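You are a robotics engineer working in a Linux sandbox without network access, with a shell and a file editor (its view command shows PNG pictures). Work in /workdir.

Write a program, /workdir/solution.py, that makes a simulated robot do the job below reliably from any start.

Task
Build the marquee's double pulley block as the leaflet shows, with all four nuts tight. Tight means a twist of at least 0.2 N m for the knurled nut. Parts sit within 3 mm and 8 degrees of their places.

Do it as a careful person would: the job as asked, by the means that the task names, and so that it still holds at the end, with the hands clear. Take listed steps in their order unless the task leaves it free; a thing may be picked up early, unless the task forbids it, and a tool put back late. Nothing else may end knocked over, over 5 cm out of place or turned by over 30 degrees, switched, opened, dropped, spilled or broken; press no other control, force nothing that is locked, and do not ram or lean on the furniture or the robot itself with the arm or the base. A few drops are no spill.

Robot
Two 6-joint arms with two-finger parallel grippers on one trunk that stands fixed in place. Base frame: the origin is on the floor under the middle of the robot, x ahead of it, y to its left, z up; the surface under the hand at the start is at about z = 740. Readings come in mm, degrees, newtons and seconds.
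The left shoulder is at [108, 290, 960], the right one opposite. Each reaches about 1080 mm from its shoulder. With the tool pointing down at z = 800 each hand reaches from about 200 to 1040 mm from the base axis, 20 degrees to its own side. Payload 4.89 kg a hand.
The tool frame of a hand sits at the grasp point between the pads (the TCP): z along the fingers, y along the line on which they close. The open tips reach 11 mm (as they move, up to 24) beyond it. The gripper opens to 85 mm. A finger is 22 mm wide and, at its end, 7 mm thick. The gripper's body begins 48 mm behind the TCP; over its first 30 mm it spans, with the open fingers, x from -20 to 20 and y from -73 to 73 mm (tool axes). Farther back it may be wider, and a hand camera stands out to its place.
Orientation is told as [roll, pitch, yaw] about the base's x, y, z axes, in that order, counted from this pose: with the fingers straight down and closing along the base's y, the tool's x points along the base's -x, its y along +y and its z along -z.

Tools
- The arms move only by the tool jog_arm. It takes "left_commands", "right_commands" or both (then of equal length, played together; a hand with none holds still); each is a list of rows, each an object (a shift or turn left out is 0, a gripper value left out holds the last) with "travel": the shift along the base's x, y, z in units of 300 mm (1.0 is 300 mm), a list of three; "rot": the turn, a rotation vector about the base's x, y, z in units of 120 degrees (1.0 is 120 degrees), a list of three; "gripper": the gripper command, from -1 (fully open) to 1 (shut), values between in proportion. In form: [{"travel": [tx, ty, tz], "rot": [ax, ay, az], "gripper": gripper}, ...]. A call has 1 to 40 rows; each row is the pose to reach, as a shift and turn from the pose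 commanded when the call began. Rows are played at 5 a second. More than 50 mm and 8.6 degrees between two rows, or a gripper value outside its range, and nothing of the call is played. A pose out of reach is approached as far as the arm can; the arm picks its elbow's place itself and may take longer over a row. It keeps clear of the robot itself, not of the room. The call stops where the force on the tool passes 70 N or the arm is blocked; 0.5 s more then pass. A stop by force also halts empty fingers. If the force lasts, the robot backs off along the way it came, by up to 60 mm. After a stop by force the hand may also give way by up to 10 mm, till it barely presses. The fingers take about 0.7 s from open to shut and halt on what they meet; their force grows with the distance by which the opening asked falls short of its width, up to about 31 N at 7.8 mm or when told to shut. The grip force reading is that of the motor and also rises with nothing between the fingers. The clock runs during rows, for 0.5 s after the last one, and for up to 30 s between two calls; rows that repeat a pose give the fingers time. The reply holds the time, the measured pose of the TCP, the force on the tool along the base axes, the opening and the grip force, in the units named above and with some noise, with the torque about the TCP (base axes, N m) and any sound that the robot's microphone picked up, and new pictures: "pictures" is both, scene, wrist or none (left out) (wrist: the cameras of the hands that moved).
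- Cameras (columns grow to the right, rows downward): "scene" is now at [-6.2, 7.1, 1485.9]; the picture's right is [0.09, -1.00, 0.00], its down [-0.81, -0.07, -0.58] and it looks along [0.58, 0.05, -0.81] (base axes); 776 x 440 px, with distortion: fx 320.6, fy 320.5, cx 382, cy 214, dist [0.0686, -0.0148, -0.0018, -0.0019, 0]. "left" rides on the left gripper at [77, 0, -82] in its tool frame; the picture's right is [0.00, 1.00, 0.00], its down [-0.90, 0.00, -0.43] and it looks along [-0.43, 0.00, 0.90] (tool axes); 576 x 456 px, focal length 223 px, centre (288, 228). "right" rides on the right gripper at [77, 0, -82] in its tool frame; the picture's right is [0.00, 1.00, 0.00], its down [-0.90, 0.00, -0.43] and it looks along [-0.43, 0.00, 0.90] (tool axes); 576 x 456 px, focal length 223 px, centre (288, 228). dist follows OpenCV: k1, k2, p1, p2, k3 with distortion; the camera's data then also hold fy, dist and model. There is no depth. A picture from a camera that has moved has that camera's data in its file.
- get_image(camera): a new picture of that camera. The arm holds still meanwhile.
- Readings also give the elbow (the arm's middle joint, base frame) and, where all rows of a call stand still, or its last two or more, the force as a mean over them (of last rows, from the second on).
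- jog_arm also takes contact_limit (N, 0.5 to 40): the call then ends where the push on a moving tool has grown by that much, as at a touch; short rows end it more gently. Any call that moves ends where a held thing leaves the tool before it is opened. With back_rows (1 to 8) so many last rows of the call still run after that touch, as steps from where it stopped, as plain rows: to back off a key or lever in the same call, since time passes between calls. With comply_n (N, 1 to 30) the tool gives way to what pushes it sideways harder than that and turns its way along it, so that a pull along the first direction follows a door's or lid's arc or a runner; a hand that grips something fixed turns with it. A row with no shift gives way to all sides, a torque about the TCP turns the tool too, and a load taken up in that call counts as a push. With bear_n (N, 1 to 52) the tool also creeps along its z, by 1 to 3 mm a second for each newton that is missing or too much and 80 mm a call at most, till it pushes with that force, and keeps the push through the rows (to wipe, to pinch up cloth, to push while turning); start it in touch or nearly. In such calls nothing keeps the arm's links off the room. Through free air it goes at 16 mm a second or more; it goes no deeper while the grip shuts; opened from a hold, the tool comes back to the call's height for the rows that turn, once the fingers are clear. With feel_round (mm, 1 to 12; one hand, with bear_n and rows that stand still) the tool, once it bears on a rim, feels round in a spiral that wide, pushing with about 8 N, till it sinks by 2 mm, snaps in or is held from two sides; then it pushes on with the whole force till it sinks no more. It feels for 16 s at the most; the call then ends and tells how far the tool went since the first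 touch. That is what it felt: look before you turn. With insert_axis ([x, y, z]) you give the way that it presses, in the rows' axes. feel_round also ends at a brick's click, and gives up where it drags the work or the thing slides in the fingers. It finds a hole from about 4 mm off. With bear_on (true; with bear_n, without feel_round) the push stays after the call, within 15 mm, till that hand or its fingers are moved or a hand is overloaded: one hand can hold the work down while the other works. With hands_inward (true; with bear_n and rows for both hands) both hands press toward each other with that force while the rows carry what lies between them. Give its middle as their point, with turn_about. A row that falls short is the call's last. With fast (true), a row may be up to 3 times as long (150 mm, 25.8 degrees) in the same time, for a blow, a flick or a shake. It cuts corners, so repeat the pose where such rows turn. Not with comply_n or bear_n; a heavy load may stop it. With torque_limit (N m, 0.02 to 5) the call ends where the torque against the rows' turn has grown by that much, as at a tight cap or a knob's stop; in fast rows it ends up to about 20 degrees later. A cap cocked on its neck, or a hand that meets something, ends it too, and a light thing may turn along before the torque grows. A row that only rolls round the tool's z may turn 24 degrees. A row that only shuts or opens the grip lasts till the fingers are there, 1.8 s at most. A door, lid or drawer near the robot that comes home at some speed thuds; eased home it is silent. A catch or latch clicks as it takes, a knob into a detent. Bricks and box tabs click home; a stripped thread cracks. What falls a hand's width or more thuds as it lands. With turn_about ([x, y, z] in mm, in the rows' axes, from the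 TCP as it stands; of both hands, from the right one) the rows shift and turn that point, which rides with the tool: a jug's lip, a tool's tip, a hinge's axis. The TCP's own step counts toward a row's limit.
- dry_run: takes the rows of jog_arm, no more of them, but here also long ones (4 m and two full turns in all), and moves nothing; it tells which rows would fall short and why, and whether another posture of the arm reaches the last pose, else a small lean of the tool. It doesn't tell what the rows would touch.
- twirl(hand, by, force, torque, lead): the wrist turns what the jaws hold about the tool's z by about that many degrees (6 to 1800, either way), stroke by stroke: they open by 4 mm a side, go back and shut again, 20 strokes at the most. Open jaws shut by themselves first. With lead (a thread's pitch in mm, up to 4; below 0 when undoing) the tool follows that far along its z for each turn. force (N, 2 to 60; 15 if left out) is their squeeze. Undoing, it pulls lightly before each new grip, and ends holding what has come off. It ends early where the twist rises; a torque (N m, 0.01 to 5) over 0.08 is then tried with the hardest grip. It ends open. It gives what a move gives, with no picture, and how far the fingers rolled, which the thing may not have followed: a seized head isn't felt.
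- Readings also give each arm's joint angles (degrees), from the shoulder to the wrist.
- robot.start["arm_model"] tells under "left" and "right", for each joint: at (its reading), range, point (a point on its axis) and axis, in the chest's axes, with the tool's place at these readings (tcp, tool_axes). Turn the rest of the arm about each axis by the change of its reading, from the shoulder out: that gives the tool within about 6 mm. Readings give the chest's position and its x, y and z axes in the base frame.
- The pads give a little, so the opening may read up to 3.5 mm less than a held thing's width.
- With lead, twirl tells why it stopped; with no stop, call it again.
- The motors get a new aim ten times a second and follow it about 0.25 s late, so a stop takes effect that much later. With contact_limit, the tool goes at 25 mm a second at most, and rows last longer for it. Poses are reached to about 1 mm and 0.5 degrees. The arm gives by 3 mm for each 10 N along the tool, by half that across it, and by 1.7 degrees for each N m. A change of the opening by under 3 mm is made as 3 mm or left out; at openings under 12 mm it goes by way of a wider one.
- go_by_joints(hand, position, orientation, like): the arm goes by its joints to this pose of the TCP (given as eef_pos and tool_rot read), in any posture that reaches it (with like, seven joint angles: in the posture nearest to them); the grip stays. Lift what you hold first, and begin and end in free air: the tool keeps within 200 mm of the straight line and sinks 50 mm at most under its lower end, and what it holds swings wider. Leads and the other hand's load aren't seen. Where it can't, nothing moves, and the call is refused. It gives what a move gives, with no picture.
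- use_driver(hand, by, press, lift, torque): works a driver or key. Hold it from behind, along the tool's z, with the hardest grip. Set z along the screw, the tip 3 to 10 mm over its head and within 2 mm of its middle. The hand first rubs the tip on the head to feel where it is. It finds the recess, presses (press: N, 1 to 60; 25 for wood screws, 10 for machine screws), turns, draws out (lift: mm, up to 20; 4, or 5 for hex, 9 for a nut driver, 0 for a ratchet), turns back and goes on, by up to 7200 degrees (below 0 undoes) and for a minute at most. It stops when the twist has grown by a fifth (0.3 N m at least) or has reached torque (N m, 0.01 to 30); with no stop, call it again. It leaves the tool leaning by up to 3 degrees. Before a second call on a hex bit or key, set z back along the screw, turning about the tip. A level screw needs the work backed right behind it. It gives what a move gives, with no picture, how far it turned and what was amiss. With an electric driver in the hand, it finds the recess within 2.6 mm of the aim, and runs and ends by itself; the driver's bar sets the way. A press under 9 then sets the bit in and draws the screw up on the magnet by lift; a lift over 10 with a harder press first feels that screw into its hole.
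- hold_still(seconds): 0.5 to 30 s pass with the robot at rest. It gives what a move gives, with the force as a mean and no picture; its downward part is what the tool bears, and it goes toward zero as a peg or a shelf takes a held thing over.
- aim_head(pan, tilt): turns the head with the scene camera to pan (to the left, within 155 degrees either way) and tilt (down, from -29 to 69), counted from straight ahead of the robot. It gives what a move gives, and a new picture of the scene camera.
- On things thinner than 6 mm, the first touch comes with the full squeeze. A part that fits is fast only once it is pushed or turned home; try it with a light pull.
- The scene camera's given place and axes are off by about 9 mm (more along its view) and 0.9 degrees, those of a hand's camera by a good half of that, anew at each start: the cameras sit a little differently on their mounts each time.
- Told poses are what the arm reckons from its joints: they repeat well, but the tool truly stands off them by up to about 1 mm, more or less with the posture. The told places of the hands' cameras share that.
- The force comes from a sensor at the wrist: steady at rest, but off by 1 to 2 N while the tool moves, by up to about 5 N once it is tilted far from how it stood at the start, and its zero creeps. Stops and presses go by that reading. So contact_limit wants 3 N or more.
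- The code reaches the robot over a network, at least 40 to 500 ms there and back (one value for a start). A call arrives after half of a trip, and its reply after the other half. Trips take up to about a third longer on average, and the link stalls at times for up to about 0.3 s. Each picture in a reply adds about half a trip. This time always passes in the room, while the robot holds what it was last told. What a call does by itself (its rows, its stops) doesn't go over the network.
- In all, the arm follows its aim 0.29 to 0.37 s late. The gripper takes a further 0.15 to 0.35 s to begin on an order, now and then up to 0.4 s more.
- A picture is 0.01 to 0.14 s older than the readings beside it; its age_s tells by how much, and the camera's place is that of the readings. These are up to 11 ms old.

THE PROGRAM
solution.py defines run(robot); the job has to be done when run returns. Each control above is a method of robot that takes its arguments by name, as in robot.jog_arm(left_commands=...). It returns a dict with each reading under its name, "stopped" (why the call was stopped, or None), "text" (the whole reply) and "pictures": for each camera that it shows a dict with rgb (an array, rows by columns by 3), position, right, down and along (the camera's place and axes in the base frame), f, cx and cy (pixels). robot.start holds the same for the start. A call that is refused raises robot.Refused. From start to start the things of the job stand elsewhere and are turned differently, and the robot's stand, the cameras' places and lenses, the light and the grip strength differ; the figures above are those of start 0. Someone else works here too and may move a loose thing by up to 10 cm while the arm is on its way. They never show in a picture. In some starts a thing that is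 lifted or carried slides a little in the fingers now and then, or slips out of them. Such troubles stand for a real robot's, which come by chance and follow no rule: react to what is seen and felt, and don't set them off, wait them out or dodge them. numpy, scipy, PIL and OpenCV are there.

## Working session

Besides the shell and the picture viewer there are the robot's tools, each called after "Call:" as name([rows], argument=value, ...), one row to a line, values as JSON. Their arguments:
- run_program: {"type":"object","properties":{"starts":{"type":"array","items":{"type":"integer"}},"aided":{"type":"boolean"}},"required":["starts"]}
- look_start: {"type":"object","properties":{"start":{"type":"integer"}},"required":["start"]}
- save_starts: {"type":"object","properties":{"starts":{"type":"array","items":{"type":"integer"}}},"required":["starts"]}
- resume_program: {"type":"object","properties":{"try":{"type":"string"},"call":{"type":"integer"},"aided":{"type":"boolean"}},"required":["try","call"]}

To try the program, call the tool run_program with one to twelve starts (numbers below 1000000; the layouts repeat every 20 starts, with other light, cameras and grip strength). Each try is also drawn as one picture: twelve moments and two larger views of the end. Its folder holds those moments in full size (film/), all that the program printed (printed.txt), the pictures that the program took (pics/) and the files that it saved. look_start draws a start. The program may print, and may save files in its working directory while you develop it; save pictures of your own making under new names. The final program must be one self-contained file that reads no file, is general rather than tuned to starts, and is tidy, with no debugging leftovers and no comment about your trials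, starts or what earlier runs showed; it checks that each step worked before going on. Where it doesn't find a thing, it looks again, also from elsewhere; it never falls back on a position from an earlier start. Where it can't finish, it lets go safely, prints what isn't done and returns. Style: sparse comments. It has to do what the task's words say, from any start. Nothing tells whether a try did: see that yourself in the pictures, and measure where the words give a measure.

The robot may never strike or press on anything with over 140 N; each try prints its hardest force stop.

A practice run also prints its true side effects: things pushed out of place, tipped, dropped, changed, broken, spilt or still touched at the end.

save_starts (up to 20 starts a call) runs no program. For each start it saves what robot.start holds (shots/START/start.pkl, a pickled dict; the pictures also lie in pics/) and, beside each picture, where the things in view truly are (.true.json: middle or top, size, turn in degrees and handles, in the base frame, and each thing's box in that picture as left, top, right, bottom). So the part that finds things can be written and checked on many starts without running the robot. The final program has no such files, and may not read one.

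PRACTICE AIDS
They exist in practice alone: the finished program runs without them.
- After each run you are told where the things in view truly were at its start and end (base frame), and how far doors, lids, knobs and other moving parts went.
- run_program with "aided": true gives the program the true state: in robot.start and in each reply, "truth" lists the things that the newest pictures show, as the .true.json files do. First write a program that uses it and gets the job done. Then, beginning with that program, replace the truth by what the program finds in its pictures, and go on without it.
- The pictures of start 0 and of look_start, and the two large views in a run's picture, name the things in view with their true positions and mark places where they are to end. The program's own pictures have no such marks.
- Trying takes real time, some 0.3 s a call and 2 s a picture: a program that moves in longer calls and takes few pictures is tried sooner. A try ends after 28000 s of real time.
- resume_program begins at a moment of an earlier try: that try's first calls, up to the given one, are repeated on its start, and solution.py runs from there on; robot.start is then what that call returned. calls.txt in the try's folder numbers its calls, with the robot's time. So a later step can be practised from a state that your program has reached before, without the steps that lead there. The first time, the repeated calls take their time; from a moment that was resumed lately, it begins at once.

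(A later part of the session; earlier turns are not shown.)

```bash
cd /workdir && cat src/a_shapes.py src/b_view.py
```

```text
"""Builds the double pulley block of the leaflet. Units: mm, degrees, N, N m."""
import copy
from functools import cached_property, lru_cache
from itertools import product

import cv2
import numpy as np
from scipy import fft, ndimage
from scipy.spatial.transform import Rotation

TABLE_Z = 740.0
BOLTS = (-55.0, 0.0, 57.0, 109.0)
BOLT_R, BOLT_TOP = 3.9, 77.0
DOWN = np.diag([-1.0, 1.0, -1.0, 1.0])
CAMERA_AT = np.array([77.0, 0.0, -82.0])
OPPONENT = np.array([[0.3, 0.5, 0.2], [1, -1, 0], [0.5, 0.5, -1]], np.float32)


# ---------------------------------------------------------------- geometry

def frame(at=(0, 0, 0), yaw=0.0, pitch=0.0, roll=0.0):
    pose = np.eye(4)
    pose[:3, :3] = Rotation.from_euler("xyz", [roll, pitch, yaw], degrees=True).as_matrix()
    pose[:3, 3] = at
    return pose


def nudge(step):
    pose = frame(step[:3])
    pose[:3, :3] = Rotation.from_rotvec(step[3:], degrees=True).as_matrix()
    return pose


def as_step(pose):
    return np.r_[pose[:3, 3], Rotation.from_matrix(pose[:3, :3]).as_rotvec(degrees=True)]


def inverse(pose):
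    return np.linalg.inv(pose)


def carry(pose, points):
    return np.asarray(points, float) @ pose[:3, :3].T + pose[:3, 3]


def raised(pose, dz):
    return frame((0, 0, dz)) @ pose


def yaw_of(pose):
    return np.degrees(np.arctan2(-pose[0, 1], pose[1, 1]))


def tilt_of(pose):
    return np.degrees(np.arccos(min(1.0, abs(pose[2, 2]))))


def apart(a, b):
    return np.linalg.norm(a[:2, 3] - b[:2, 3])


def wrap(angle):
    return (angle + 180.0) % 360.0 - 180.0


def arc(x, r, z, angles):
    """Edge samples, as rows of a point and its tangent."""
    c, s = np.cos(angles), np.sin(angles)
    return np.c_[x + r * c, r * s, z + 0 * c, -s, c, 0 * c]


def circle(x, r, z, n):
    return arc(x, r, z, np.arange(n) * 2 * np.pi / n)


def segment(a, b, n):
    a, b = np.array(a, float), np.array(b, float)
    points = a + np.linspace(0.04, 0.96, n)[:, None] * (b - a)
    return np.c_[points, np.tile((b - a) / np.linalg.norm(b - a), (n, 1))]


class Kind:
    """A flat part: the hull of some discs (x, radius) on its x axis, with holes."""

    def __init__(self, name, discs, holes, height):
        self.name, self.discs, self.holes, self.height = name, np.array(discs, float), holes, height
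        self.round = len(discs) == 1
        self.radius = self.discs[:, 1].max()
        self.span = (abs(self.discs[:, 0]) + self.discs[:, 1]).max()
        outline = [circle(0, self.radius, height, 36)] if self.round else self._outline()
        self.rims = np.vstack(outline + [circle(x, r, height, 24 if self.round else 14) for x, r in holes])

    def _outline(self):
        ends = np.linspace(-1.3, 1.3, 14)
        parts = [arc(*self.discs[0], self.height, np.pi + ends), arc(*self.discs[-1], self.height, ends)]
        for (xa, ra), (xb, rb) in zip(self.discs, self.discs[1:]):
            c = (ra - rb) / (xb - xa)
            for s in np.sqrt(1 - c * c) * np.array([1, -1]):
                parts.append(segment((xa + ra * c, ra * s, self.height), (xb + rb * c, rb * s, self.height), 20))
        return parts

    def half_width(self, x):
        return np.interp(x, *self.discs.T)

    def outside(self, points):
        """Distance of points in the part's frame from its outline, below 0 within."""
        x = np.clip(points[..., 0], self.discs[0, 0], self.discs[-1, 0])
        return np.hypot(points[..., 0] - x, points[..., 1]) - self.half_width(x)

    def face(self):
        """Points well within the top face."""
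        if self.round:
            return circle(0, (self.radius + self.holes[0][1]) / 2, self.height, 24)[:, :3]
        x = np.linspace(self.discs[0, 0] + 12, self.discs[-1, 0], 24)
        return np.c_[x, (self.half_width(x) - 6) * (-1) ** np.arange(24), self.height + 0 * x]


CHEEK_OUTLINE = [(-55, 18), (0, 31), (109, 16)]
BASE = Kind("bolted cheek", CHEEK_OUTLINE, [], 12.0)
CHEEK = Kind("drilled cheek", CHEEK_OUTLINE, [(x, 4.2) for x in BOLTS], 12.0)
PLATE = Kind("eye plate", [(-95, 20), (0, 31), (109, 16)], [(-95, 11), *zip(BOLTS, (4.4, 8.4, 8.4, 4.4))], 4.0)
SLEEVE = Kind("axle sleeve", [(0, 7.9)], [(0, 4.3)], 36.2)
LARGE = Kind("large sheave", [(0, 28)], [(0, 8.15)], 15.5)
SMALL = Kind("small sheave", [(0, 20)], [(0, 8.15)], 15.5)
SPACER = Kind("spacer", [(0, 9.95)], [(0, 4.3)], 16.7)
NUT = Kind("knurled nut", [(0, 13.1)], [(0, 4.1)], 15.0)
RINGS = (SLEEVE, LARGE, SMALL, SPACER, NUT)
# the eye plate's rest, in the frame of the plate as it lies on it
REST = (((-65, 99), (-131, 39), (-16, -10)), ((-46, -36), (-131, 39), (-16, 0)), ((70, 80), (-131, 39), (-16, 0)))


class Solid:
    def __init__(self, pose):
        self.pose = pose

    def distance(self, points):
        """Rough distance of points from the solid, below 0 within; depth gives the same in its own frame."""
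        return self.depth(carry(inverse(self.pose), points))


class Thing(Solid):
    """A part at a pose; score and share tell how well it fitted its pictures and how much of it showed."""

    def __init__(self, kind, pose, score=0.0):
        super().__init__(pose)
        self.kind, self.score, self.share = kind, score, 1.0

    def at(self, pose):
        twin = copy.copy(self)
        twin.pose = pose
        return twin

    @property
    def middle(self):
        return carry(self.pose, (self.kind.discs[[0, -1], 0].mean(), 0, self.kind.height / 2))

    def edges(self, eye):
        return self.kind.rims

    def depth(self, p):
        return np.maximum(self.kind.outside(p), np.maximum(-p[..., 2], p[..., 2] - self.kind.height))


class Ring(Thing):
    """A round part with its whole outline, so that it can be told in any attitude."""

    @classmethod
    def around(cls, kind, middle, yaw, tilt):
        return cls(kind, frame(middle, yaw, tilt) @ frame((0, 0, -kind.height / 2)))

    def edges(self, eye):
        r, top = self.kind.radius, self.kind.height
        toward, spread = np.arctan2(eye[1], eye[0]), np.arccos(r / max(r, np.hypot(*eye[:2])))
        sides = arc(0, r, 0, toward + np.array([spread, -spread]))[:2 * (spread > 0), :2]
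        rows = [segment((x, y, 0), (x, y, top), int(top / 2.5)) for x, y in sides]
        for z, height in ((0, -eye[2]), (top, eye[2] - top)):
            if height > 0.25 * np.linalg.norm(eye):
                rows += [circle(0, r, z, 28), circle(0, self.kind.holes[0][1], z, 10)]
            elif spread > 0:
                rows.append(arc(0, r, z, toward + np.linspace(-spread, spread, 14)))
        return np.vstack(rows)


class Block(Thing):
    """The bolted cheek with the parts that sit on it, their poses in its frame."""

    def __init__(self, pose, parts=()):
        super().__init__(BASE, pose)
        self.parts = list(parts)

    def edges(self, eye):
        rows = [BASE.rims] + [part.kind.rims + np.r_[part.pose[:3, 3], 0, 0, 0] for part in self.parts]
        for x in BOLTS:
            toward = np.arctan2(eye[1], eye[0] - x)
            spread = np.arccos(min(1.0, BOLT_R / np.hypot(eye[1], eye[0] - x)))
            for px, py in arc(x, BOLT_R, 0, toward + np.array([spread, -spread]))[:, :2]:
                rows += [segment((px, py, 18), (px, py, 62), 8), segment((px, py, 63), (px, py, 75), 6)]
            rows.append(arc(x, 3.2, BOLT_TOP, toward + np.pi + np.linspace(-1, 1, 6)))
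        rows = np.vstack(rows)
        return rows[self.depth(rays(rows[:, :3], eye)).min(1) > -0.3]

    def depth(self, p):
        bolts = [np.maximum(np.hypot(p[..., 0] - x, p[..., 1]) - BOLT_R, p[..., 2] - BOLT_TOP) for x in BOLTS]
        return np.min([super().depth(p)] + bolts + [part.distance(p) for part in self.parts], 0)


class Boxes(Solid):
    def __init__(self, pose, limits):
        super().__init__(pose)
        self.limits = np.array(limits, float)

    def depth(self, p):
        return np.min([np.maximum(box[:, 0] - p, p - box[:, 1]).max(-1) for box in self.limits], 0)


class Leaflet(Solid):
    """A tent card whose front foot runs along its y axis."""

    def __init__(self, pose, half_width):
        super().__init__(pose)
        self.half_width = half_width

    def depth(self, p):
        return np.max([0.42 * p[..., 2] - 0.91 * p[..., 0], abs(p[..., 1]) - self.half_width, p[..., 2] - 280], 0)


def rays(points, eye):
    ways = (eye - points) / np.linalg.norm(eye - points, axis=1, keepdims=True)
    return points[:, None] + ways[:, None] * np.arange(2.0, 110.0, 2.5)[:, None]


def tip_reach(width):
    """How far the finger tips stand beyond the TCP at this opening."""
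    return np.sqrt(57.15 ** 2 - (width / 2 - 5.5) ** 2) - 32.6


def box_skin(limits, step):
    axes = [np.linspace(low, high, int((high - low) / step) + 2) for low, high in limits]
    grid = np.stack(np.meshgrid(*axes, indexing="ij"), -1)
    skin = np.ones(grid.shape[:3], bool)
    skin[1:-1, 1:-1, :-1] = False
    return grid[skin]


def hand_boxes(width):
    """The fingers, body, camera and wrist at this opening, in the tool frame."""
    y, tip = width / 2, tip_reach(width)
    finger = [((-11, 11), (y, y + 8), (tip - 18, tip)), ((-11, 11), (y, y + 16), (tip - 38, tip - 18)),
              ((-18, 18), (y, y + 30), (-48, tip - 38))]
    return finger + [(x, (-high, -low), z) for x, (low, high), z in finger] + [
        ((-38, 38), (-73, 73), (-110, -48)), ((38, 102), (-25, 25), (-110, -62)), ((-48, 48), (-48, 48), (-280, -110))]


@lru_cache
def hand_points(width):
    return np.vstack([box_skin(box, 6 if box[2][0] > -60 else 18) for box in hand_boxes(width)])


def clearance(tool, width, solids, most):
    points = carry(tool, hand_points(width))
    return min([most] + [s.distance(points).min() for s in solids if s.distance(tool[:3, 3]) < 150 + 3 * tilt_of(tool)])


# ---------------------------------------------------------------- pictures

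class View:
    """A picture of a hand camera. Its pose follows the arm's present camera mount."""

    def __init__(self, arm, picture):
        self.arm, self.tool, self.width = arm, arm.pose.copy(), arm.width
        self.load = arm.held and arm.held.at(arm.pose @ arm.held.pose)
        self.told = frame(carry(self.tool, CAMERA_AT))
        axes = np.array([picture["right"], picture["down"], picture["along"]]).T
        self.told[:3, :3] = Rotation.from_matrix(axes).as_matrix()
        self.f = picture["f"]
        self.centre = np.array([picture["cx"], picture["cy"]]) - 0.5
        self.rgb = cv2.GaussianBlur(np.asarray(picture["rgb"], np.float32), (0, 0), 0.7)
        self.colour = self.rgb @ OPPONENT.T
        self.clear = self._beside_hand()
        r, g, b = self.rgb[self.clear > 0].T
        green = (g > 1.08 * r) & (g > 1.08 * b)
        self.table = np.percentile(np.c_[r, g, b][green], 60, axis=0) if green.sum() > 500 else np.array([85, 120, 85.])

    @property
    def pose(self):
        return self.told @ self.arm.mount

    def project(self, points):
        p = carry(inverse(self.pose), points)
        return p[..., :2] / np.maximum(p[..., 2:], 1.0) * self.f + self.centre

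    def _beside_hand(self):
        clear = np.zeros(self.rgb.shape[:2], np.uint8)
        clear[1:-1, 1:-1] = 1
        y, tip = self.width / 2, tip_reach(self.width)
        pad = [(11, y, tip), (11, y + 8, tip), (11, y, tip - 40), (8, y + 14, tip - 20), (8, y + 14, tip - 40)]
        link = [(14, y + 2, tip - 38), (14, y + 28, tip - 46), (20, 8, -64), (14, 73, -55), (20, y + 2, tip - 46)]
        body = [(10, 0, -48), (10, 73, -48), (40, 0, -80), (40, 73, -80)]
        for corners in (pad, link, body):
            for side in (1, -1):
                points = np.vstack([np.array(corners) * (sx, side, 1) for sx in (1, -1)])
                outline = cv2.convexHull(self.project(carry(self.tool, points)).round().astype(np.int32))
                cv2.fillConvexPoly(clear, outline, 0)
        return cv2.erode(clear, np.ones((5, 5), np.uint8))

    @staticmethod
    def read(image, pixels, how=cv2.INTER_LINEAR):
        grid = np.clip(pixels, -9, 9999).astype(np.float32)
        if grid.ndim == 2:
            return cv2.remap(image, grid[None], None, how)[0]
        return cv2.remap(image, grid, None, how)

    def shows(self, points):
        return self.read(self.clear, self.project(points), cv2.INTER_NEAREST) > 0

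    def tint(self, points):
        """Brightness, redness and blueness at these points, as logarithms over the table's."""
        r, g, b = np.moveaxis(np.log((self.read(self.rgb, self.project(points)) + 4) / (self.table + 4)), -1, 0)
        return np.stack([g, r - g, b - g], -1)

    def edge_field(self, grid):
        plan = self.read(self.colour, self.project(grid))
        return edge_ways(plan) * ndimage.minimum_filter(self.shows(grid), 3)

    @cached_property
    def ways(self):
        return np.pad(edge_ways(self.colour) * self.clear, 60).astype(np.complex64)

    def likeness(self, thing, within=0):
        """How well a thing's edges match the picture, for each shift of up to so many rows and columns."""
        rows = thing.edges(carry(inverse(thing.pose), self.pose[:3, 3]))
        pixels = self.project(carry(thing.pose, rows[:, :3]))
        along = (self.project(carry(thing.pose, rows[:, :3] + 0.1 * rows[:, 3:])) - pixels) @ (1j, 1) + 1e-9
        windows = np.lib.stride_tricks.sliding_window_view(self.ways, (2 * within + 1,) * 2)
        i, j = np.clip(pixels[:, ::-1].round() + 60 - within, 0, np.array(windows.shape[:2]) - 1).astype(int).T
        return np.tensordot(-(along.conj() / along).astype(np.complex64), windows[i, j], 1).real / len(rows)


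def edge_ways(image):
    """Edge directions, as doubled angles of a length up to 1."""
    gx = cv2.Sobel(image, -1, 0, 1, scale=0.125)
    gy = cv2.Sobel(image, -1, 1, 0, scale=0.125)
    floor = 1.0 + 0.025 * cv2.blur(image[..., 0], (5, 5))
    return ((gx + 1j * gy) ** 2).sum(-1) / ((gx * gx + gy * gy).sum(-1) + floor ** 2)


def level_grid(centre, half, z, cell):
    steps = np.arange(-int(half / cell), int(half / cell) + 1) * cell
    x, y = np.meshgrid(centre[0] + steps, centre[1] + steps, indexing="ij")
    return np.stack([x, y, z + 0 * x], -1)


def match(view, kind, centre, reach, foot, yaws=None, most=6):
    """The best matches of a level part's edges within reach of a point, its foot at that height."""
    cell = 0.8 if kind.radius < 15 else 1.2 if kind.round else 3.0
    border = int(kind.span / cell) + 2
    grid = level_grid(centre, reach + border * cell, foot + kind.height, cell)
    size = (fft.next_fast_len(len(grid)),) * 2
    spectrum = fft.fft2(view.edge_field(grid).astype(np.complex64), size)
    if yaws is None:
        yaws = [0.0] if kind.round else np.arange(0.0, 360.0, 4.0)
    scores = []
    for yaw in yaws:
        spots = (carry(frame(yaw=yaw), kind.rims[:, :3])[:, :2] / cell).round().astype(int)
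        ways = -((kind.rims[:, 3] + 1j * kind.rims[:, 4]) * np.exp(1j * np.radians(yaw))) ** 2
        template = np.zeros(size, np.complex64)
        np.add.at(template, tuple(spots.T), ways / len(ways))
        score = fft.ifft2(spectrum * fft.fft2(template).conj()).real
        scores.append(score[border:len(grid) - border, border:len(grid) - border])
    best, turn = np.max(scores, 0), np.argmax(scores, 0)
    peaks = np.argwhere((best == ndimage.maximum_filter(best, int(2 * kind.radius / cell))) & (best > 0.2))
    peaks = sorted(map(tuple, peaks), key=lambda p: -best[p])[:most]
    return [Thing(kind, frame((*grid[i + border, j + border, :2], foot), yaws[turn[i, j]]), best[i, j])
            for i, j in peaks]


class Trace:
    """The edges of a thing as measured in one view, sought within some pixels of where they should be."""

    def __init__(self, view, thing, within, others=()):
        self.view, self.thing, self.within = view, thing, within
        eye = view.pose[:3, 3]
        rows = thing.edges(carry(inverse(thing.pose), eye))
        points, tangents = carry(thing.pose, rows[:, :3]), rows[:, 3:] @ thing.pose[:3, :3].T
        shown = view.shows(points)
        if view.load and thing.kind is not view.load.kind:
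            others = [*others, view.load]
        for other in others:
            shown &= other.distance(rays(points, eye)).min(1) > -0.3
        self.share = shown.mean()
        if not shown.any():
            shown[0] = True
        points, tangents = points[shown], tangents[shown]
        pixels = view.project(points)
        along = view.project(points + 0.1 * tangents) - pixels
        along /= np.linalg.norm(along, axis=1, keepdims=True) + 1e-9
        self.normals = np.c_[-along[:, 1], along[:, 0]]
        steps = np.arange(-within - 1, within + 1.01, 0.5)
        line = pixels[:, None] + steps[:, None] * self.normals[:, None]
        profile = sum(view.read(view.colour, line + k * along[:, None], cv2.INTER_CUBIC) for k in (-0.7, 0, 0.7)) / 3
        slope = np.linalg.norm(profile[:, 2:] - profile[:, :-2], axis=2)
        steps, middle = steps[2:-2], slope[:, 1:-1]
        peaks = middle * ((middle >= slope[:, :-2]) & (middle > slope[:, 2:]))
        i, k = np.arange(len(points)), (np.sqrt(peaks) * np.exp(-0.6 * (steps / within) ** 2)).argmax(1)
        a, b, c = slope[i, k], slope[i, k + 1], slope[i, k + 2]
        offset = steps[k] + np.clip(0.25 * (a - c) / np.minimum(a - 2 * b + c, -1e-6), -0.5, 0.5)
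        floor = 1.0 + 0.02 * abs(profile[..., 0]).mean(1)
        self.weights = np.clip(peaks[i, k] / floor / 2 - 0.5, 0, 1) * (self.share > 0)
        self.found = pixels + offset[:, None] * self.normals
        self.points = carry(inverse(thing.pose), points)

    def misses(self):
        return ((self.found - self.view.project(carry(self.thing.pose, self.points))) * self.normals).sum(1)

    def quality(self):
        return np.mean((abs(self.misses()) < 0.9) & (self.weights > 0.1))

    def slopes(self):
        """How the edges shift in the picture with a nudge of the thing, and with one of the camera."""
        to_camera = inverse(self.view.pose) @ self.thing.pose
        p = carry(to_camera, self.points)
        depth = np.maximum(p[:, 2:], 1.0)
        g = np.c_[self.normals, -(self.normals * p[:, :2] / depth).sum(1)] * self.view.f / depth
        h = g @ to_camera[:3, :3]
        return np.c_[h, np.radians(np.cross(self.points, h))], -np.c_[g, np.radians(np.cross(p, g))]

    def trust(self, misses):
        return self.weights / (1 + (4 * misses / self.within) ** 2) / (0.4 * self.within) ** 2


LYING = (30, 30, 0.5, 0.05, 0.05, 20)
STANDING = (30, 30, 0.05, 0.01, 0.01, 0.01)
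LOOSE = (30, 30, 20, 15, 15, 20)
WIDE = (7, 5, 4, 3, 2, 1.5, 1.5)
NARROW = (2, 1.5, 1.5)


def refine(thing, views, freedom, others=(), ranges=(4, 3, 2, 1.5, 1.5)):
    """A copy of the thing fitted to the edges; freedom is the spread allowed along and about its axes."""
    fitted = thing.at(thing.pose)
    stiffness = 1 / np.square(np.array(freedom, float))
    for within in ranges:
        traces = [Trace(view, fitted, within, others) for view in views]
        for _ in range(2):
            lhs, rhs = np.diag(stiffness), -stiffness * as_step(inverse(thing.pose) @ fitted.pose)
            for trace in traces:
                misses, slopes = trace.misses(), trace.slopes()[0]
                weighted = slopes.T * trace.trust(misses)
                lhs, rhs = lhs + weighted @ slopes, rhs + weighted @ misses
            fitted.pose = fitted.pose @ nudge(np.linalg.solve(lhs, rhs))
    fitted.share = max(trace.share for trace in traces)
    fitted.score = np.average([t.quality() for t in traces], weights=[t.share + 1e-6 for t in traces])
    return fitted
```

```bash
cd /workdir && cat src/c_find.py src/d_bench.py
```

```text
# ---------------------------------------------------------------- finding things

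def coloured_like(view, thing):
    points = carry(thing.pose, thing.kind.face())
    points = points[view.shows(points)]
    if len(points) < 6:
        return False
    bright, red, blue = view.tint(points).T
    grey = (red > 0.08) & (red < 0.45) & (blue > -0.02)
    wood = (red > 0.42) & (red < 0.85) & (blue > -0.45) & (blue < 0.1)
    fits = {SLEEVE: grey & (bright > -0.4), SPACER: grey & (bright < -0.08), LARGE: grey & (bright > -0.15),
            SMALL: (red > 0.62) & (blue > -0.1), PLATE: grey, BASE: wood, CHEEK: wood,
            NUT: (red > 0.12) & (red < 0.8) & (blue < -0.3 + 1.6 * np.maximum(bright, 0))}
    return fits[thing.kind].mean() > 0.65


def has_hole(view, ring):
    face = np.median(view.tint(carry(ring.pose, ring.kind.face())), 0)
    change = view.tint(carry(ring.pose, [[0, 0, ring.kind.height]]))[0] - face
    return change[0] < -0.3 or change[1] < -0.1


def covers(view, thing, ring):
    """Whether the ring's middle shows where the other thing does."""
    top, eye = carry(ring.pose, (0, 0, ring.kind.height)), view.pose[:3, 3]
    ray = top + np.arange(-60.0, 100.0, 1.5)[:, None] * (eye - top) / np.linalg.norm(eye - top)
    return thing.distance(ray).min() < 0.5


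def seek(view, kind, centre, reach, foot, yaws=None, most=6):
    """The parts of one kind that a view shows near a point, best first."""
    found = []
    for rough in match(view, kind, centre, reach, foot, yaws, most):
        if rough.score < (0.5 if kind.round else 0.35) or not coloured_like(view, rough):
            continue
        if kind.round:
            thing = refine(rough, [view], STANDING, ranges=NARROW)
            good = has_hole(view, thing) and thing.score > 0.3 and thing.score + rough.score > 1.3
        else:
            start, freedom = (Block(rough.pose), (30, 30, 8, 0.5, 0.5, 20)) if kind is BASE else (rough, LOOSE)
            thing = refine(start, [view], freedom, ranges=WIDE)
            good = thing.score > 0.7 and thing.share > 0.5
        if good:
            thing.score = (thing.score + rough.score) / 2 if kind.round else thing.score
            found.append(thing)
    return sorted(found, key=lambda t: -t.score)


def spot_all(view):
    eye, table = view.pose[:3, 3], view.arm.table
    reach = 1.15 * (eye[2] - table)
    centre = eye[:2] + 0.6 * reach * view.pose[:2, 2]
    found = [t for kind in (BASE, CHEEK, PLATE) + RINGS
             for t in seek(view, kind, centre, reach, table + 10 * (kind is PLATE), most=14 if kind.round else 4)]
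    kept = []
    for thing in sorted(found, key=lambda t: -t.score - 0.01 * t.kind.radius - (not t.kind.round) - (t.kind is BASE)):
        if not any(covers(view, other, thing) for other in kept):
            kept.append(thing)
    return kept


def rest_height(kind, tilt):
    """The height of a tilted ring's middle over its lowest point."""
    return kind.radius * abs(np.sin(np.radians(tilt))) + kind.height / 2 * abs(np.cos(np.radians(tilt)))


def guess_rings(view, kind, point, feet):
    """The best guesses from one view at a ring that lies near a point in any attitude."""
    guesses, within = [], 22
    for tilt, count in ((0, 1), (18, 8), (36, 12), (60, 16), (90, 18)):
        for yaw, foot in product(np.arange(count) * (180 if tilt == 90 else 360) / count, feet):
            ring = Ring.around(kind, (*point[:2], view.arm.table + foot + rest_height(kind, tilt)), yaw, tilt)
            scores = view.likeness(ring, within)
            shift = np.array(np.unravel_index(scores.argmax(), scores.shape))[::-1] - within
            scale = carry(inverse(view.pose), ring.middle)[2] / view.f
            guesses.append(Ring(kind, frame(view.pose[:3, :2] @ shift * scale) @ ring.pose, scores.max()))
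    return sorted(guesses, key=lambda ring: -ring.score)[:6]


def settle(ring, views, solids):
    """Fits a guess to the views and lays it squarely on its end or side where it nearly lies so."""
    kind, table = ring.kind, views[0].arm.table
    ring = refine(ring, views, (5, 5, 5, 10, 10, 0.01), solids, (3, 2, 1.5, 1.5))
    axis = ring.pose[:3, 2] * np.copysign(1, ring.pose[2, 2])
    middle, tilt = ring.middle, tilt_of(ring.pose)
    for square, slack in ((0, 5), (90, 14)):
        if abs(tilt - square) < slack and abs(middle[2] - table - rest_height(kind, square)) < 2.5:
            tilt, middle[2] = square, table + rest_height(kind, square)
    ring.pose = Ring.around(kind, middle, np.degrees(np.arctan2(axis[1], axis[0])), tilt).pose
    sunk = middle[2] - rest_height(kind, tilt) < table - 2.5 or any(s.distance(middle) < 4 for s in solids)
    ring.score *= not sunk and ring.share > 0.6
    return ring


def hunt(views, kind, points, feet, solids):
    """The ring near one of the points, its lowest point at about one of these heights, that fits all views best."""
    guesses = []
    for view in views:
        own = [ring for point in points for ring in guess_rings(view, kind, point, feet)]
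        own = [ring for ring in own if all(s.distance(ring.middle) > 0 for s in solids)]
        for ring in sorted(own, key=lambda r: -r.score)[:20]:
            ray = (ring.middle - view.pose[:3, 3]) / np.linalg.norm(ring.middle - view.pose[:3, 3])
            slid = [ring.at(frame(depth * ray) @ ring.pose) for depth in range(-10, 11, 2)]
            for each in slid:
                each.score = np.mean([other.likeness(each) for other in views])
            guesses.append(max(slid, key=lambda r: r.score))
    fits = [settle(ring, views, [s for s in solids if s.distance(ring.middle) < 70])
            for ring in sorted(guesses, key=lambda r: -r.score)[:8]]
    return max(fits, key=lambda r: r.score + bool(r.score) * np.mean([view.likeness(r) for view in views]), default=None)


def hunt_flat(views, kind, point, feet):
    found = [thing for view, foot in product(views, feet) for thing in seek(view, kind, point, 130, view.arm.table + foot, most=2)]
    return max((refine(thing, views, LOOSE) for thing in found), key=lambda t: t.score, default=None)


def gather(sightings, within):
    """Groups (view, thing) pairs that are of the same part."""
    groups = []
    for view, thing in sorted(sightings, key=lambda s: -s[1].score):
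        near = [g for g in groups if g[0][1].kind is thing.kind and apart(g[0][1].pose, thing.pose) < within]
        if near:
            min(near, key=lambda g: apart(g[0][1].pose, thing.pose)).append((view, thing))
        else:
            groups.append([(view, thing)])
    return groups


def calibrate(arm, views, sightings):
    """Fits the camera's mount, the table's height and the parts' places to all the views at once."""
    groups = [g for g in gather(sightings, 24) if len(g) > 1]
    things = [copy.copy(g[0][1]) for g in groups]
    traces = [[Trace(view, seen, 1.5) for view, seen in g] for g in groups]
    for thing, own in zip(things, traces):
        for trace in own:
            trace.thing = thing
    first = 7 + 3 * len(views)
    size = first + 6 * len(things)
    shifts = np.zeros(3 * len(views))
    steadiness = np.repeat([16.0 if tilt_of(view.tool) < 3 else 2.0 for view in views], 3)
    for within in (60, 30, 12, 6, 3, 2, 1.5, 1.5, 1.5):
        if within <= 3:
            traces = [[Trace(t.view, t.thing, within) for t in own] for own in traces]
        lhs, rhs = np.eye(size) * 1e-2, np.zeros(size)

        def add(columns, slopes, misses, weights):
            lhs[np.ix_(columns, columns)] += (slopes.T * weights) @ slopes
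            rhs[columns] += (slopes.T * weights) @ misses

        add(np.arange(7), np.eye(7), -np.r_[as_step(arm.mount), arm.table - TABLE_Z], [0.04] * 3 + [2] * 4)
        add(np.r_[7:first], np.eye(len(shifts)), -shifts, steadiness)
        for i, (thing, own) in enumerate(zip(things, traces)):
            at = first + 6 * i
            for trace in own:
                misses, (by_thing, by_camera) = trace.misses(), trace.slopes()
                j = 7 + 3 * views.index(trace.view)
                add(np.r_[at:at + 6, 0:6, j:j + 3], np.c_[by_thing, by_camera, by_camera[:, :3]], misses,
                    0.2 * trace.trust(misses))
            if thing.kind.round or thing.kind is BASE:
                add([at + 2, 6], np.array([[1.0, -1.0]]), [arm.table - thing.pose[2, 3]], 10.0)
                add(np.r_[at + 3:at + 6], np.eye(3), [-np.degrees(thing.pose[2, 1]), np.degrees(thing.pose[2, 0]), 0],
                    [400, 400, 1e4 * thing.kind.round])
        step = np.linalg.solve(lhs, rhs)
        arm.mount, arm.table = arm.mount @ nudge(step[:6]), arm.table + step[6]
        shifts += step[7:first]
        for view, change in zip(views, step[7:first].reshape(-1, 3)):
            view.told = view.told @ frame(change)
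        for thing, change in zip(things, step[first:].reshape(-1, 6)):
            thing.pose = thing.pose @ nudge(change)
    for thing, own in zip(things, traces):
        thing.score = sum(trace.quality() > 0.7 for trace in own)
    return [thing for thing in things if thing.score >= 2]


# ---------------------------------------------------------------- the table and what is on it

def is_bare(tint):
    return (abs(tint[..., 1]) < 0.11) & (abs(tint[..., 2] + 0.03) < 0.14)


def is_gone(view, thing):
    points = carry(thing.pose, thing.kind.face())
    return not isinstance(thing, Ring) and np.mean(view.shows(points) & is_bare(view.tint(points))) > 0.75


class Floor:
    """A map of where the table has been seen bare."""
    CELL = 4.0

    def __init__(self):
        self.grid = level_grid((600, 0), 800, TABLE_Z, self.CELL)[70:-70]
        self.bare = np.zeros(self.grid.shape[:2], bool)
        self.white = self.bare.copy()

    def add(self, view):
        eye = view.pose[:3, 3]
        steep = np.linalg.norm(self.grid[..., :2] - eye[:2], axis=-1) < 1.7 * (eye[2] - TABLE_Z)
        shown, tint = steep & view.shows(self.grid), view.tint(self.grid)
        self.bare |= ndimage.binary_opening(shown & is_bare(tint))
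        self.white |= shown & (tint[..., 0] > -0.1) & (abs(tint[..., 1] - 0.28) < 0.17) & (tint[..., 2] > 0.05)

    def lookup(self, layer, points):
        cells = (points - self.grid[0, 0])[..., :2] / self.CELL
        return ndimage.map_coordinates(layer, np.moveaxis(cells, -1, 0), order=0)

    def leaflet(self):
        """The leaflet, from the longest straight border of bare table with white beyond it; or None."""
        card = self.white & ~self.bare
        border = self.grid[:-2][self.bare[:-2] & (card[1:-1] | card[2:])]
        best = (0, 0.0, None)
        for yaw in np.arange(-60.0, 60.0, 0.5):
            turned = carry(frame(yaw=-yaw), border)
            counts, limits = np.histogram(turned[:, 0], np.arange(0.0, 1300.0, 2.0))
            counts = np.convolve(counts, np.ones(5), "same")
            if counts.max() > best[0]:
                best = (counts.max(), yaw, turned[abs(turned[:, 0] - limits[counts.argmax()] - 1) < 6])
        count, yaw, foot = best
        if count < 60:
            return None
        low, high = foot[:, 1].min(), foot[:, 1].max()
        unseen = max(0.0, 420 - (high - low))
        pose = frame(yaw=yaw) @ frame((foot[:, 0].mean() + 3, (low + high) / 2, TABLE_Z))
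        return Leaflet(pose, (high - low) / 2 + unseen + 5)

    def free_places(self, kind, solids, wish, yaws, margin):
        """Poses for a part with a margin of free table round it, the nearest to a point first."""
        free = ndimage.binary_fill_holes(self.bare)
        for solid in solids:
            for height in (3, 18):
                free &= solid.distance(self.grid + (0, 0, height)) > 1
        room = ndimage.distance_transform_edt(np.pad(free, 1))[1:-1, 1:-1] * self.CELL
        spots = self.grid[::4, ::4][room[::4, ::4] > kind.radius + margin]
        spine = np.linspace(kind.discs[0, 0], kind.discs[-1, 0], 8)
        for at in spots[np.argsort(np.linalg.norm(spots[:, :2] - wish[:2], axis=1))]:
            for yaw in yaws:
                points = carry(frame(at, yaw), np.outer(spine, (1, 0, 0)))
                if (self.lookup(room, points) > kind.half_width(spine) + margin).all():
                    yield frame(at, yaw)


class Bench:
    """What is known to stand on the table."""

    def __init__(self):
        self.floor, self.loose = Floor(), []
        self.block = self.rack = self.leaflet = None

    def solids(self, but=None):
        return [s for s in [self.block, self.rack, self.leaflet] + self.loose if s and s is not but]

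    def all_of(self, kind):
        return [thing for thing in self.loose + [self.block] if thing and thing.kind is kind]

    def tops(self):
        """For each thing that a fallen part may lie on: points spread over it, and heights over the table."""
        heights = np.arange(4, BOLT_TOP, 14)
        for solid in self.solids(but=self.leaflet):
            grid = level_grid(solid.pose[:2, 3], 180, TABLE_Z, 30).reshape(-1, 3)
            within = np.array([solid.distance(grid + (0, 0, height)) < 4 for height in heights])
            if within.any(0).sum() > 1:
                yield grid[within.any(0)], heights[within.any(1)]

    def forget(self, thing):
        self.loose = [other for other in self.loose if other is not thing]

    def enter(self, seen, view=None):
        middle = carry(seen.pose, (0, 0, seen.kind.height / 2))
        if self.leaflet and self.leaflet.distance(middle) < 0:
            return
        if seen.kind is BASE:
            self.block = self.block or seen
            return
        if self.block and not seen.kind.round and apart(self.block.pose, seen.pose) < 45:
            return
        same = [t for t in self.all_of(seen.kind) if not seen.kind.round or apart(t.pose, seen.pose) < 15]
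        if same:
            same[0].pose = same[0].pose if isinstance(same[0], Ring) else seen.pose
        elif not seen.kind.round or not any(covers(view, s, seen) if view else s.distance(middle) < 0
                                            for s in self.solids()):
            self.loose.append(seen)
        if seen.kind is PLATE and not self.rack and seen.pose[2, 3] > TABLE_Z + 8:
            self.rack = Boxes(frame((*seen.pose[:2, 3], TABLE_Z + 16), yaw_of(seen.pose)), REST)

    def update(self, view):
        self.floor.add(view)
        self.loose = [thing for thing in self.loose if not is_gone(view, thing)]
        for seen in spot_all(view):
            if not any(covers(view, other, seen) for other in (self.block, view.load) if other):
                self.enter(seen, view)

    def strangers(self, view):
        """Places on the table where a view shows something that isn't known."""
        self.floor.add(view)
        eye = view.pose[:3, 3]
        grid = level_grid(eye, 1.2 * (eye[2] - TABLE_Z), TABLE_Z, 2.5)
        table = ndimage.binary_erosion(ndimage.binary_fill_holes(self.floor.bare), iterations=2)
        odd = view.shows(grid) & ~is_bare(view.tint(grid)) & (self.floor.lookup(table, grid) > 0)
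        for solid in self.solids():
            near = odd & (solid.distance(grid) < (150 if solid is self.block else 70))
            lines = grid[near, None] + np.linspace(0, 0.4, 60)[:, None] * (eye - grid[near, None])
            odd[near] = solid.distance(lines).min(1) > 3
        labels, count = ndimage.label(ndimage.binary_opening(odd, np.ones((2, 2))))
        patches = [grid[labels == i + 1] for i in range(count)]
        return [patch.mean(0) + 0.04 * (eye - patch.mean(0)) for patch in patches if len(patch) > 11]

    def locate_block(self, views, maybe=None):
        """Fits the block to the views, seeking it afresh if it has been moved. Tells whether it was found.

        maybe is a part that may already be on it."""
        table, stacks = views[0].arm.table, [self.block.parts]
        if maybe and not maybe.kind.round:
            stacks.insert(0, self.block.parts + [maybe])

        def guesses():
            for parts in stacks:
                yield self.block.pose, parts
            for parts in stacks:
                top = [p for p in [Thing(BASE, np.eye(4))] + parts if not p.kind.round][-1]
                for rough in match(views[0], top.kind, self.block.pose[:2, 3], 150, table + top.pose[2, 3], most=3):
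                    yield rough.pose, parts

        for guess, parts in guesses():
            fit = refine(Block(frame((*guess[:2, 3], table), yaw_of(guess)), parts), views, LYING, ranges=WIDE)
            log("block", fit.pose[:3, 3], yaw_of(fit.pose), "q", fit.score, fit.share)  # DEV
            unmoved = np.linalg.norm(as_step(inverse(self.block.pose) @ fit.pose)) < 2.5
            if fit.score > (0.5 if unmoved else 0.6) and fit.share > 0.25:
                self.block.pose = fit.pose
                return True
        return False
```

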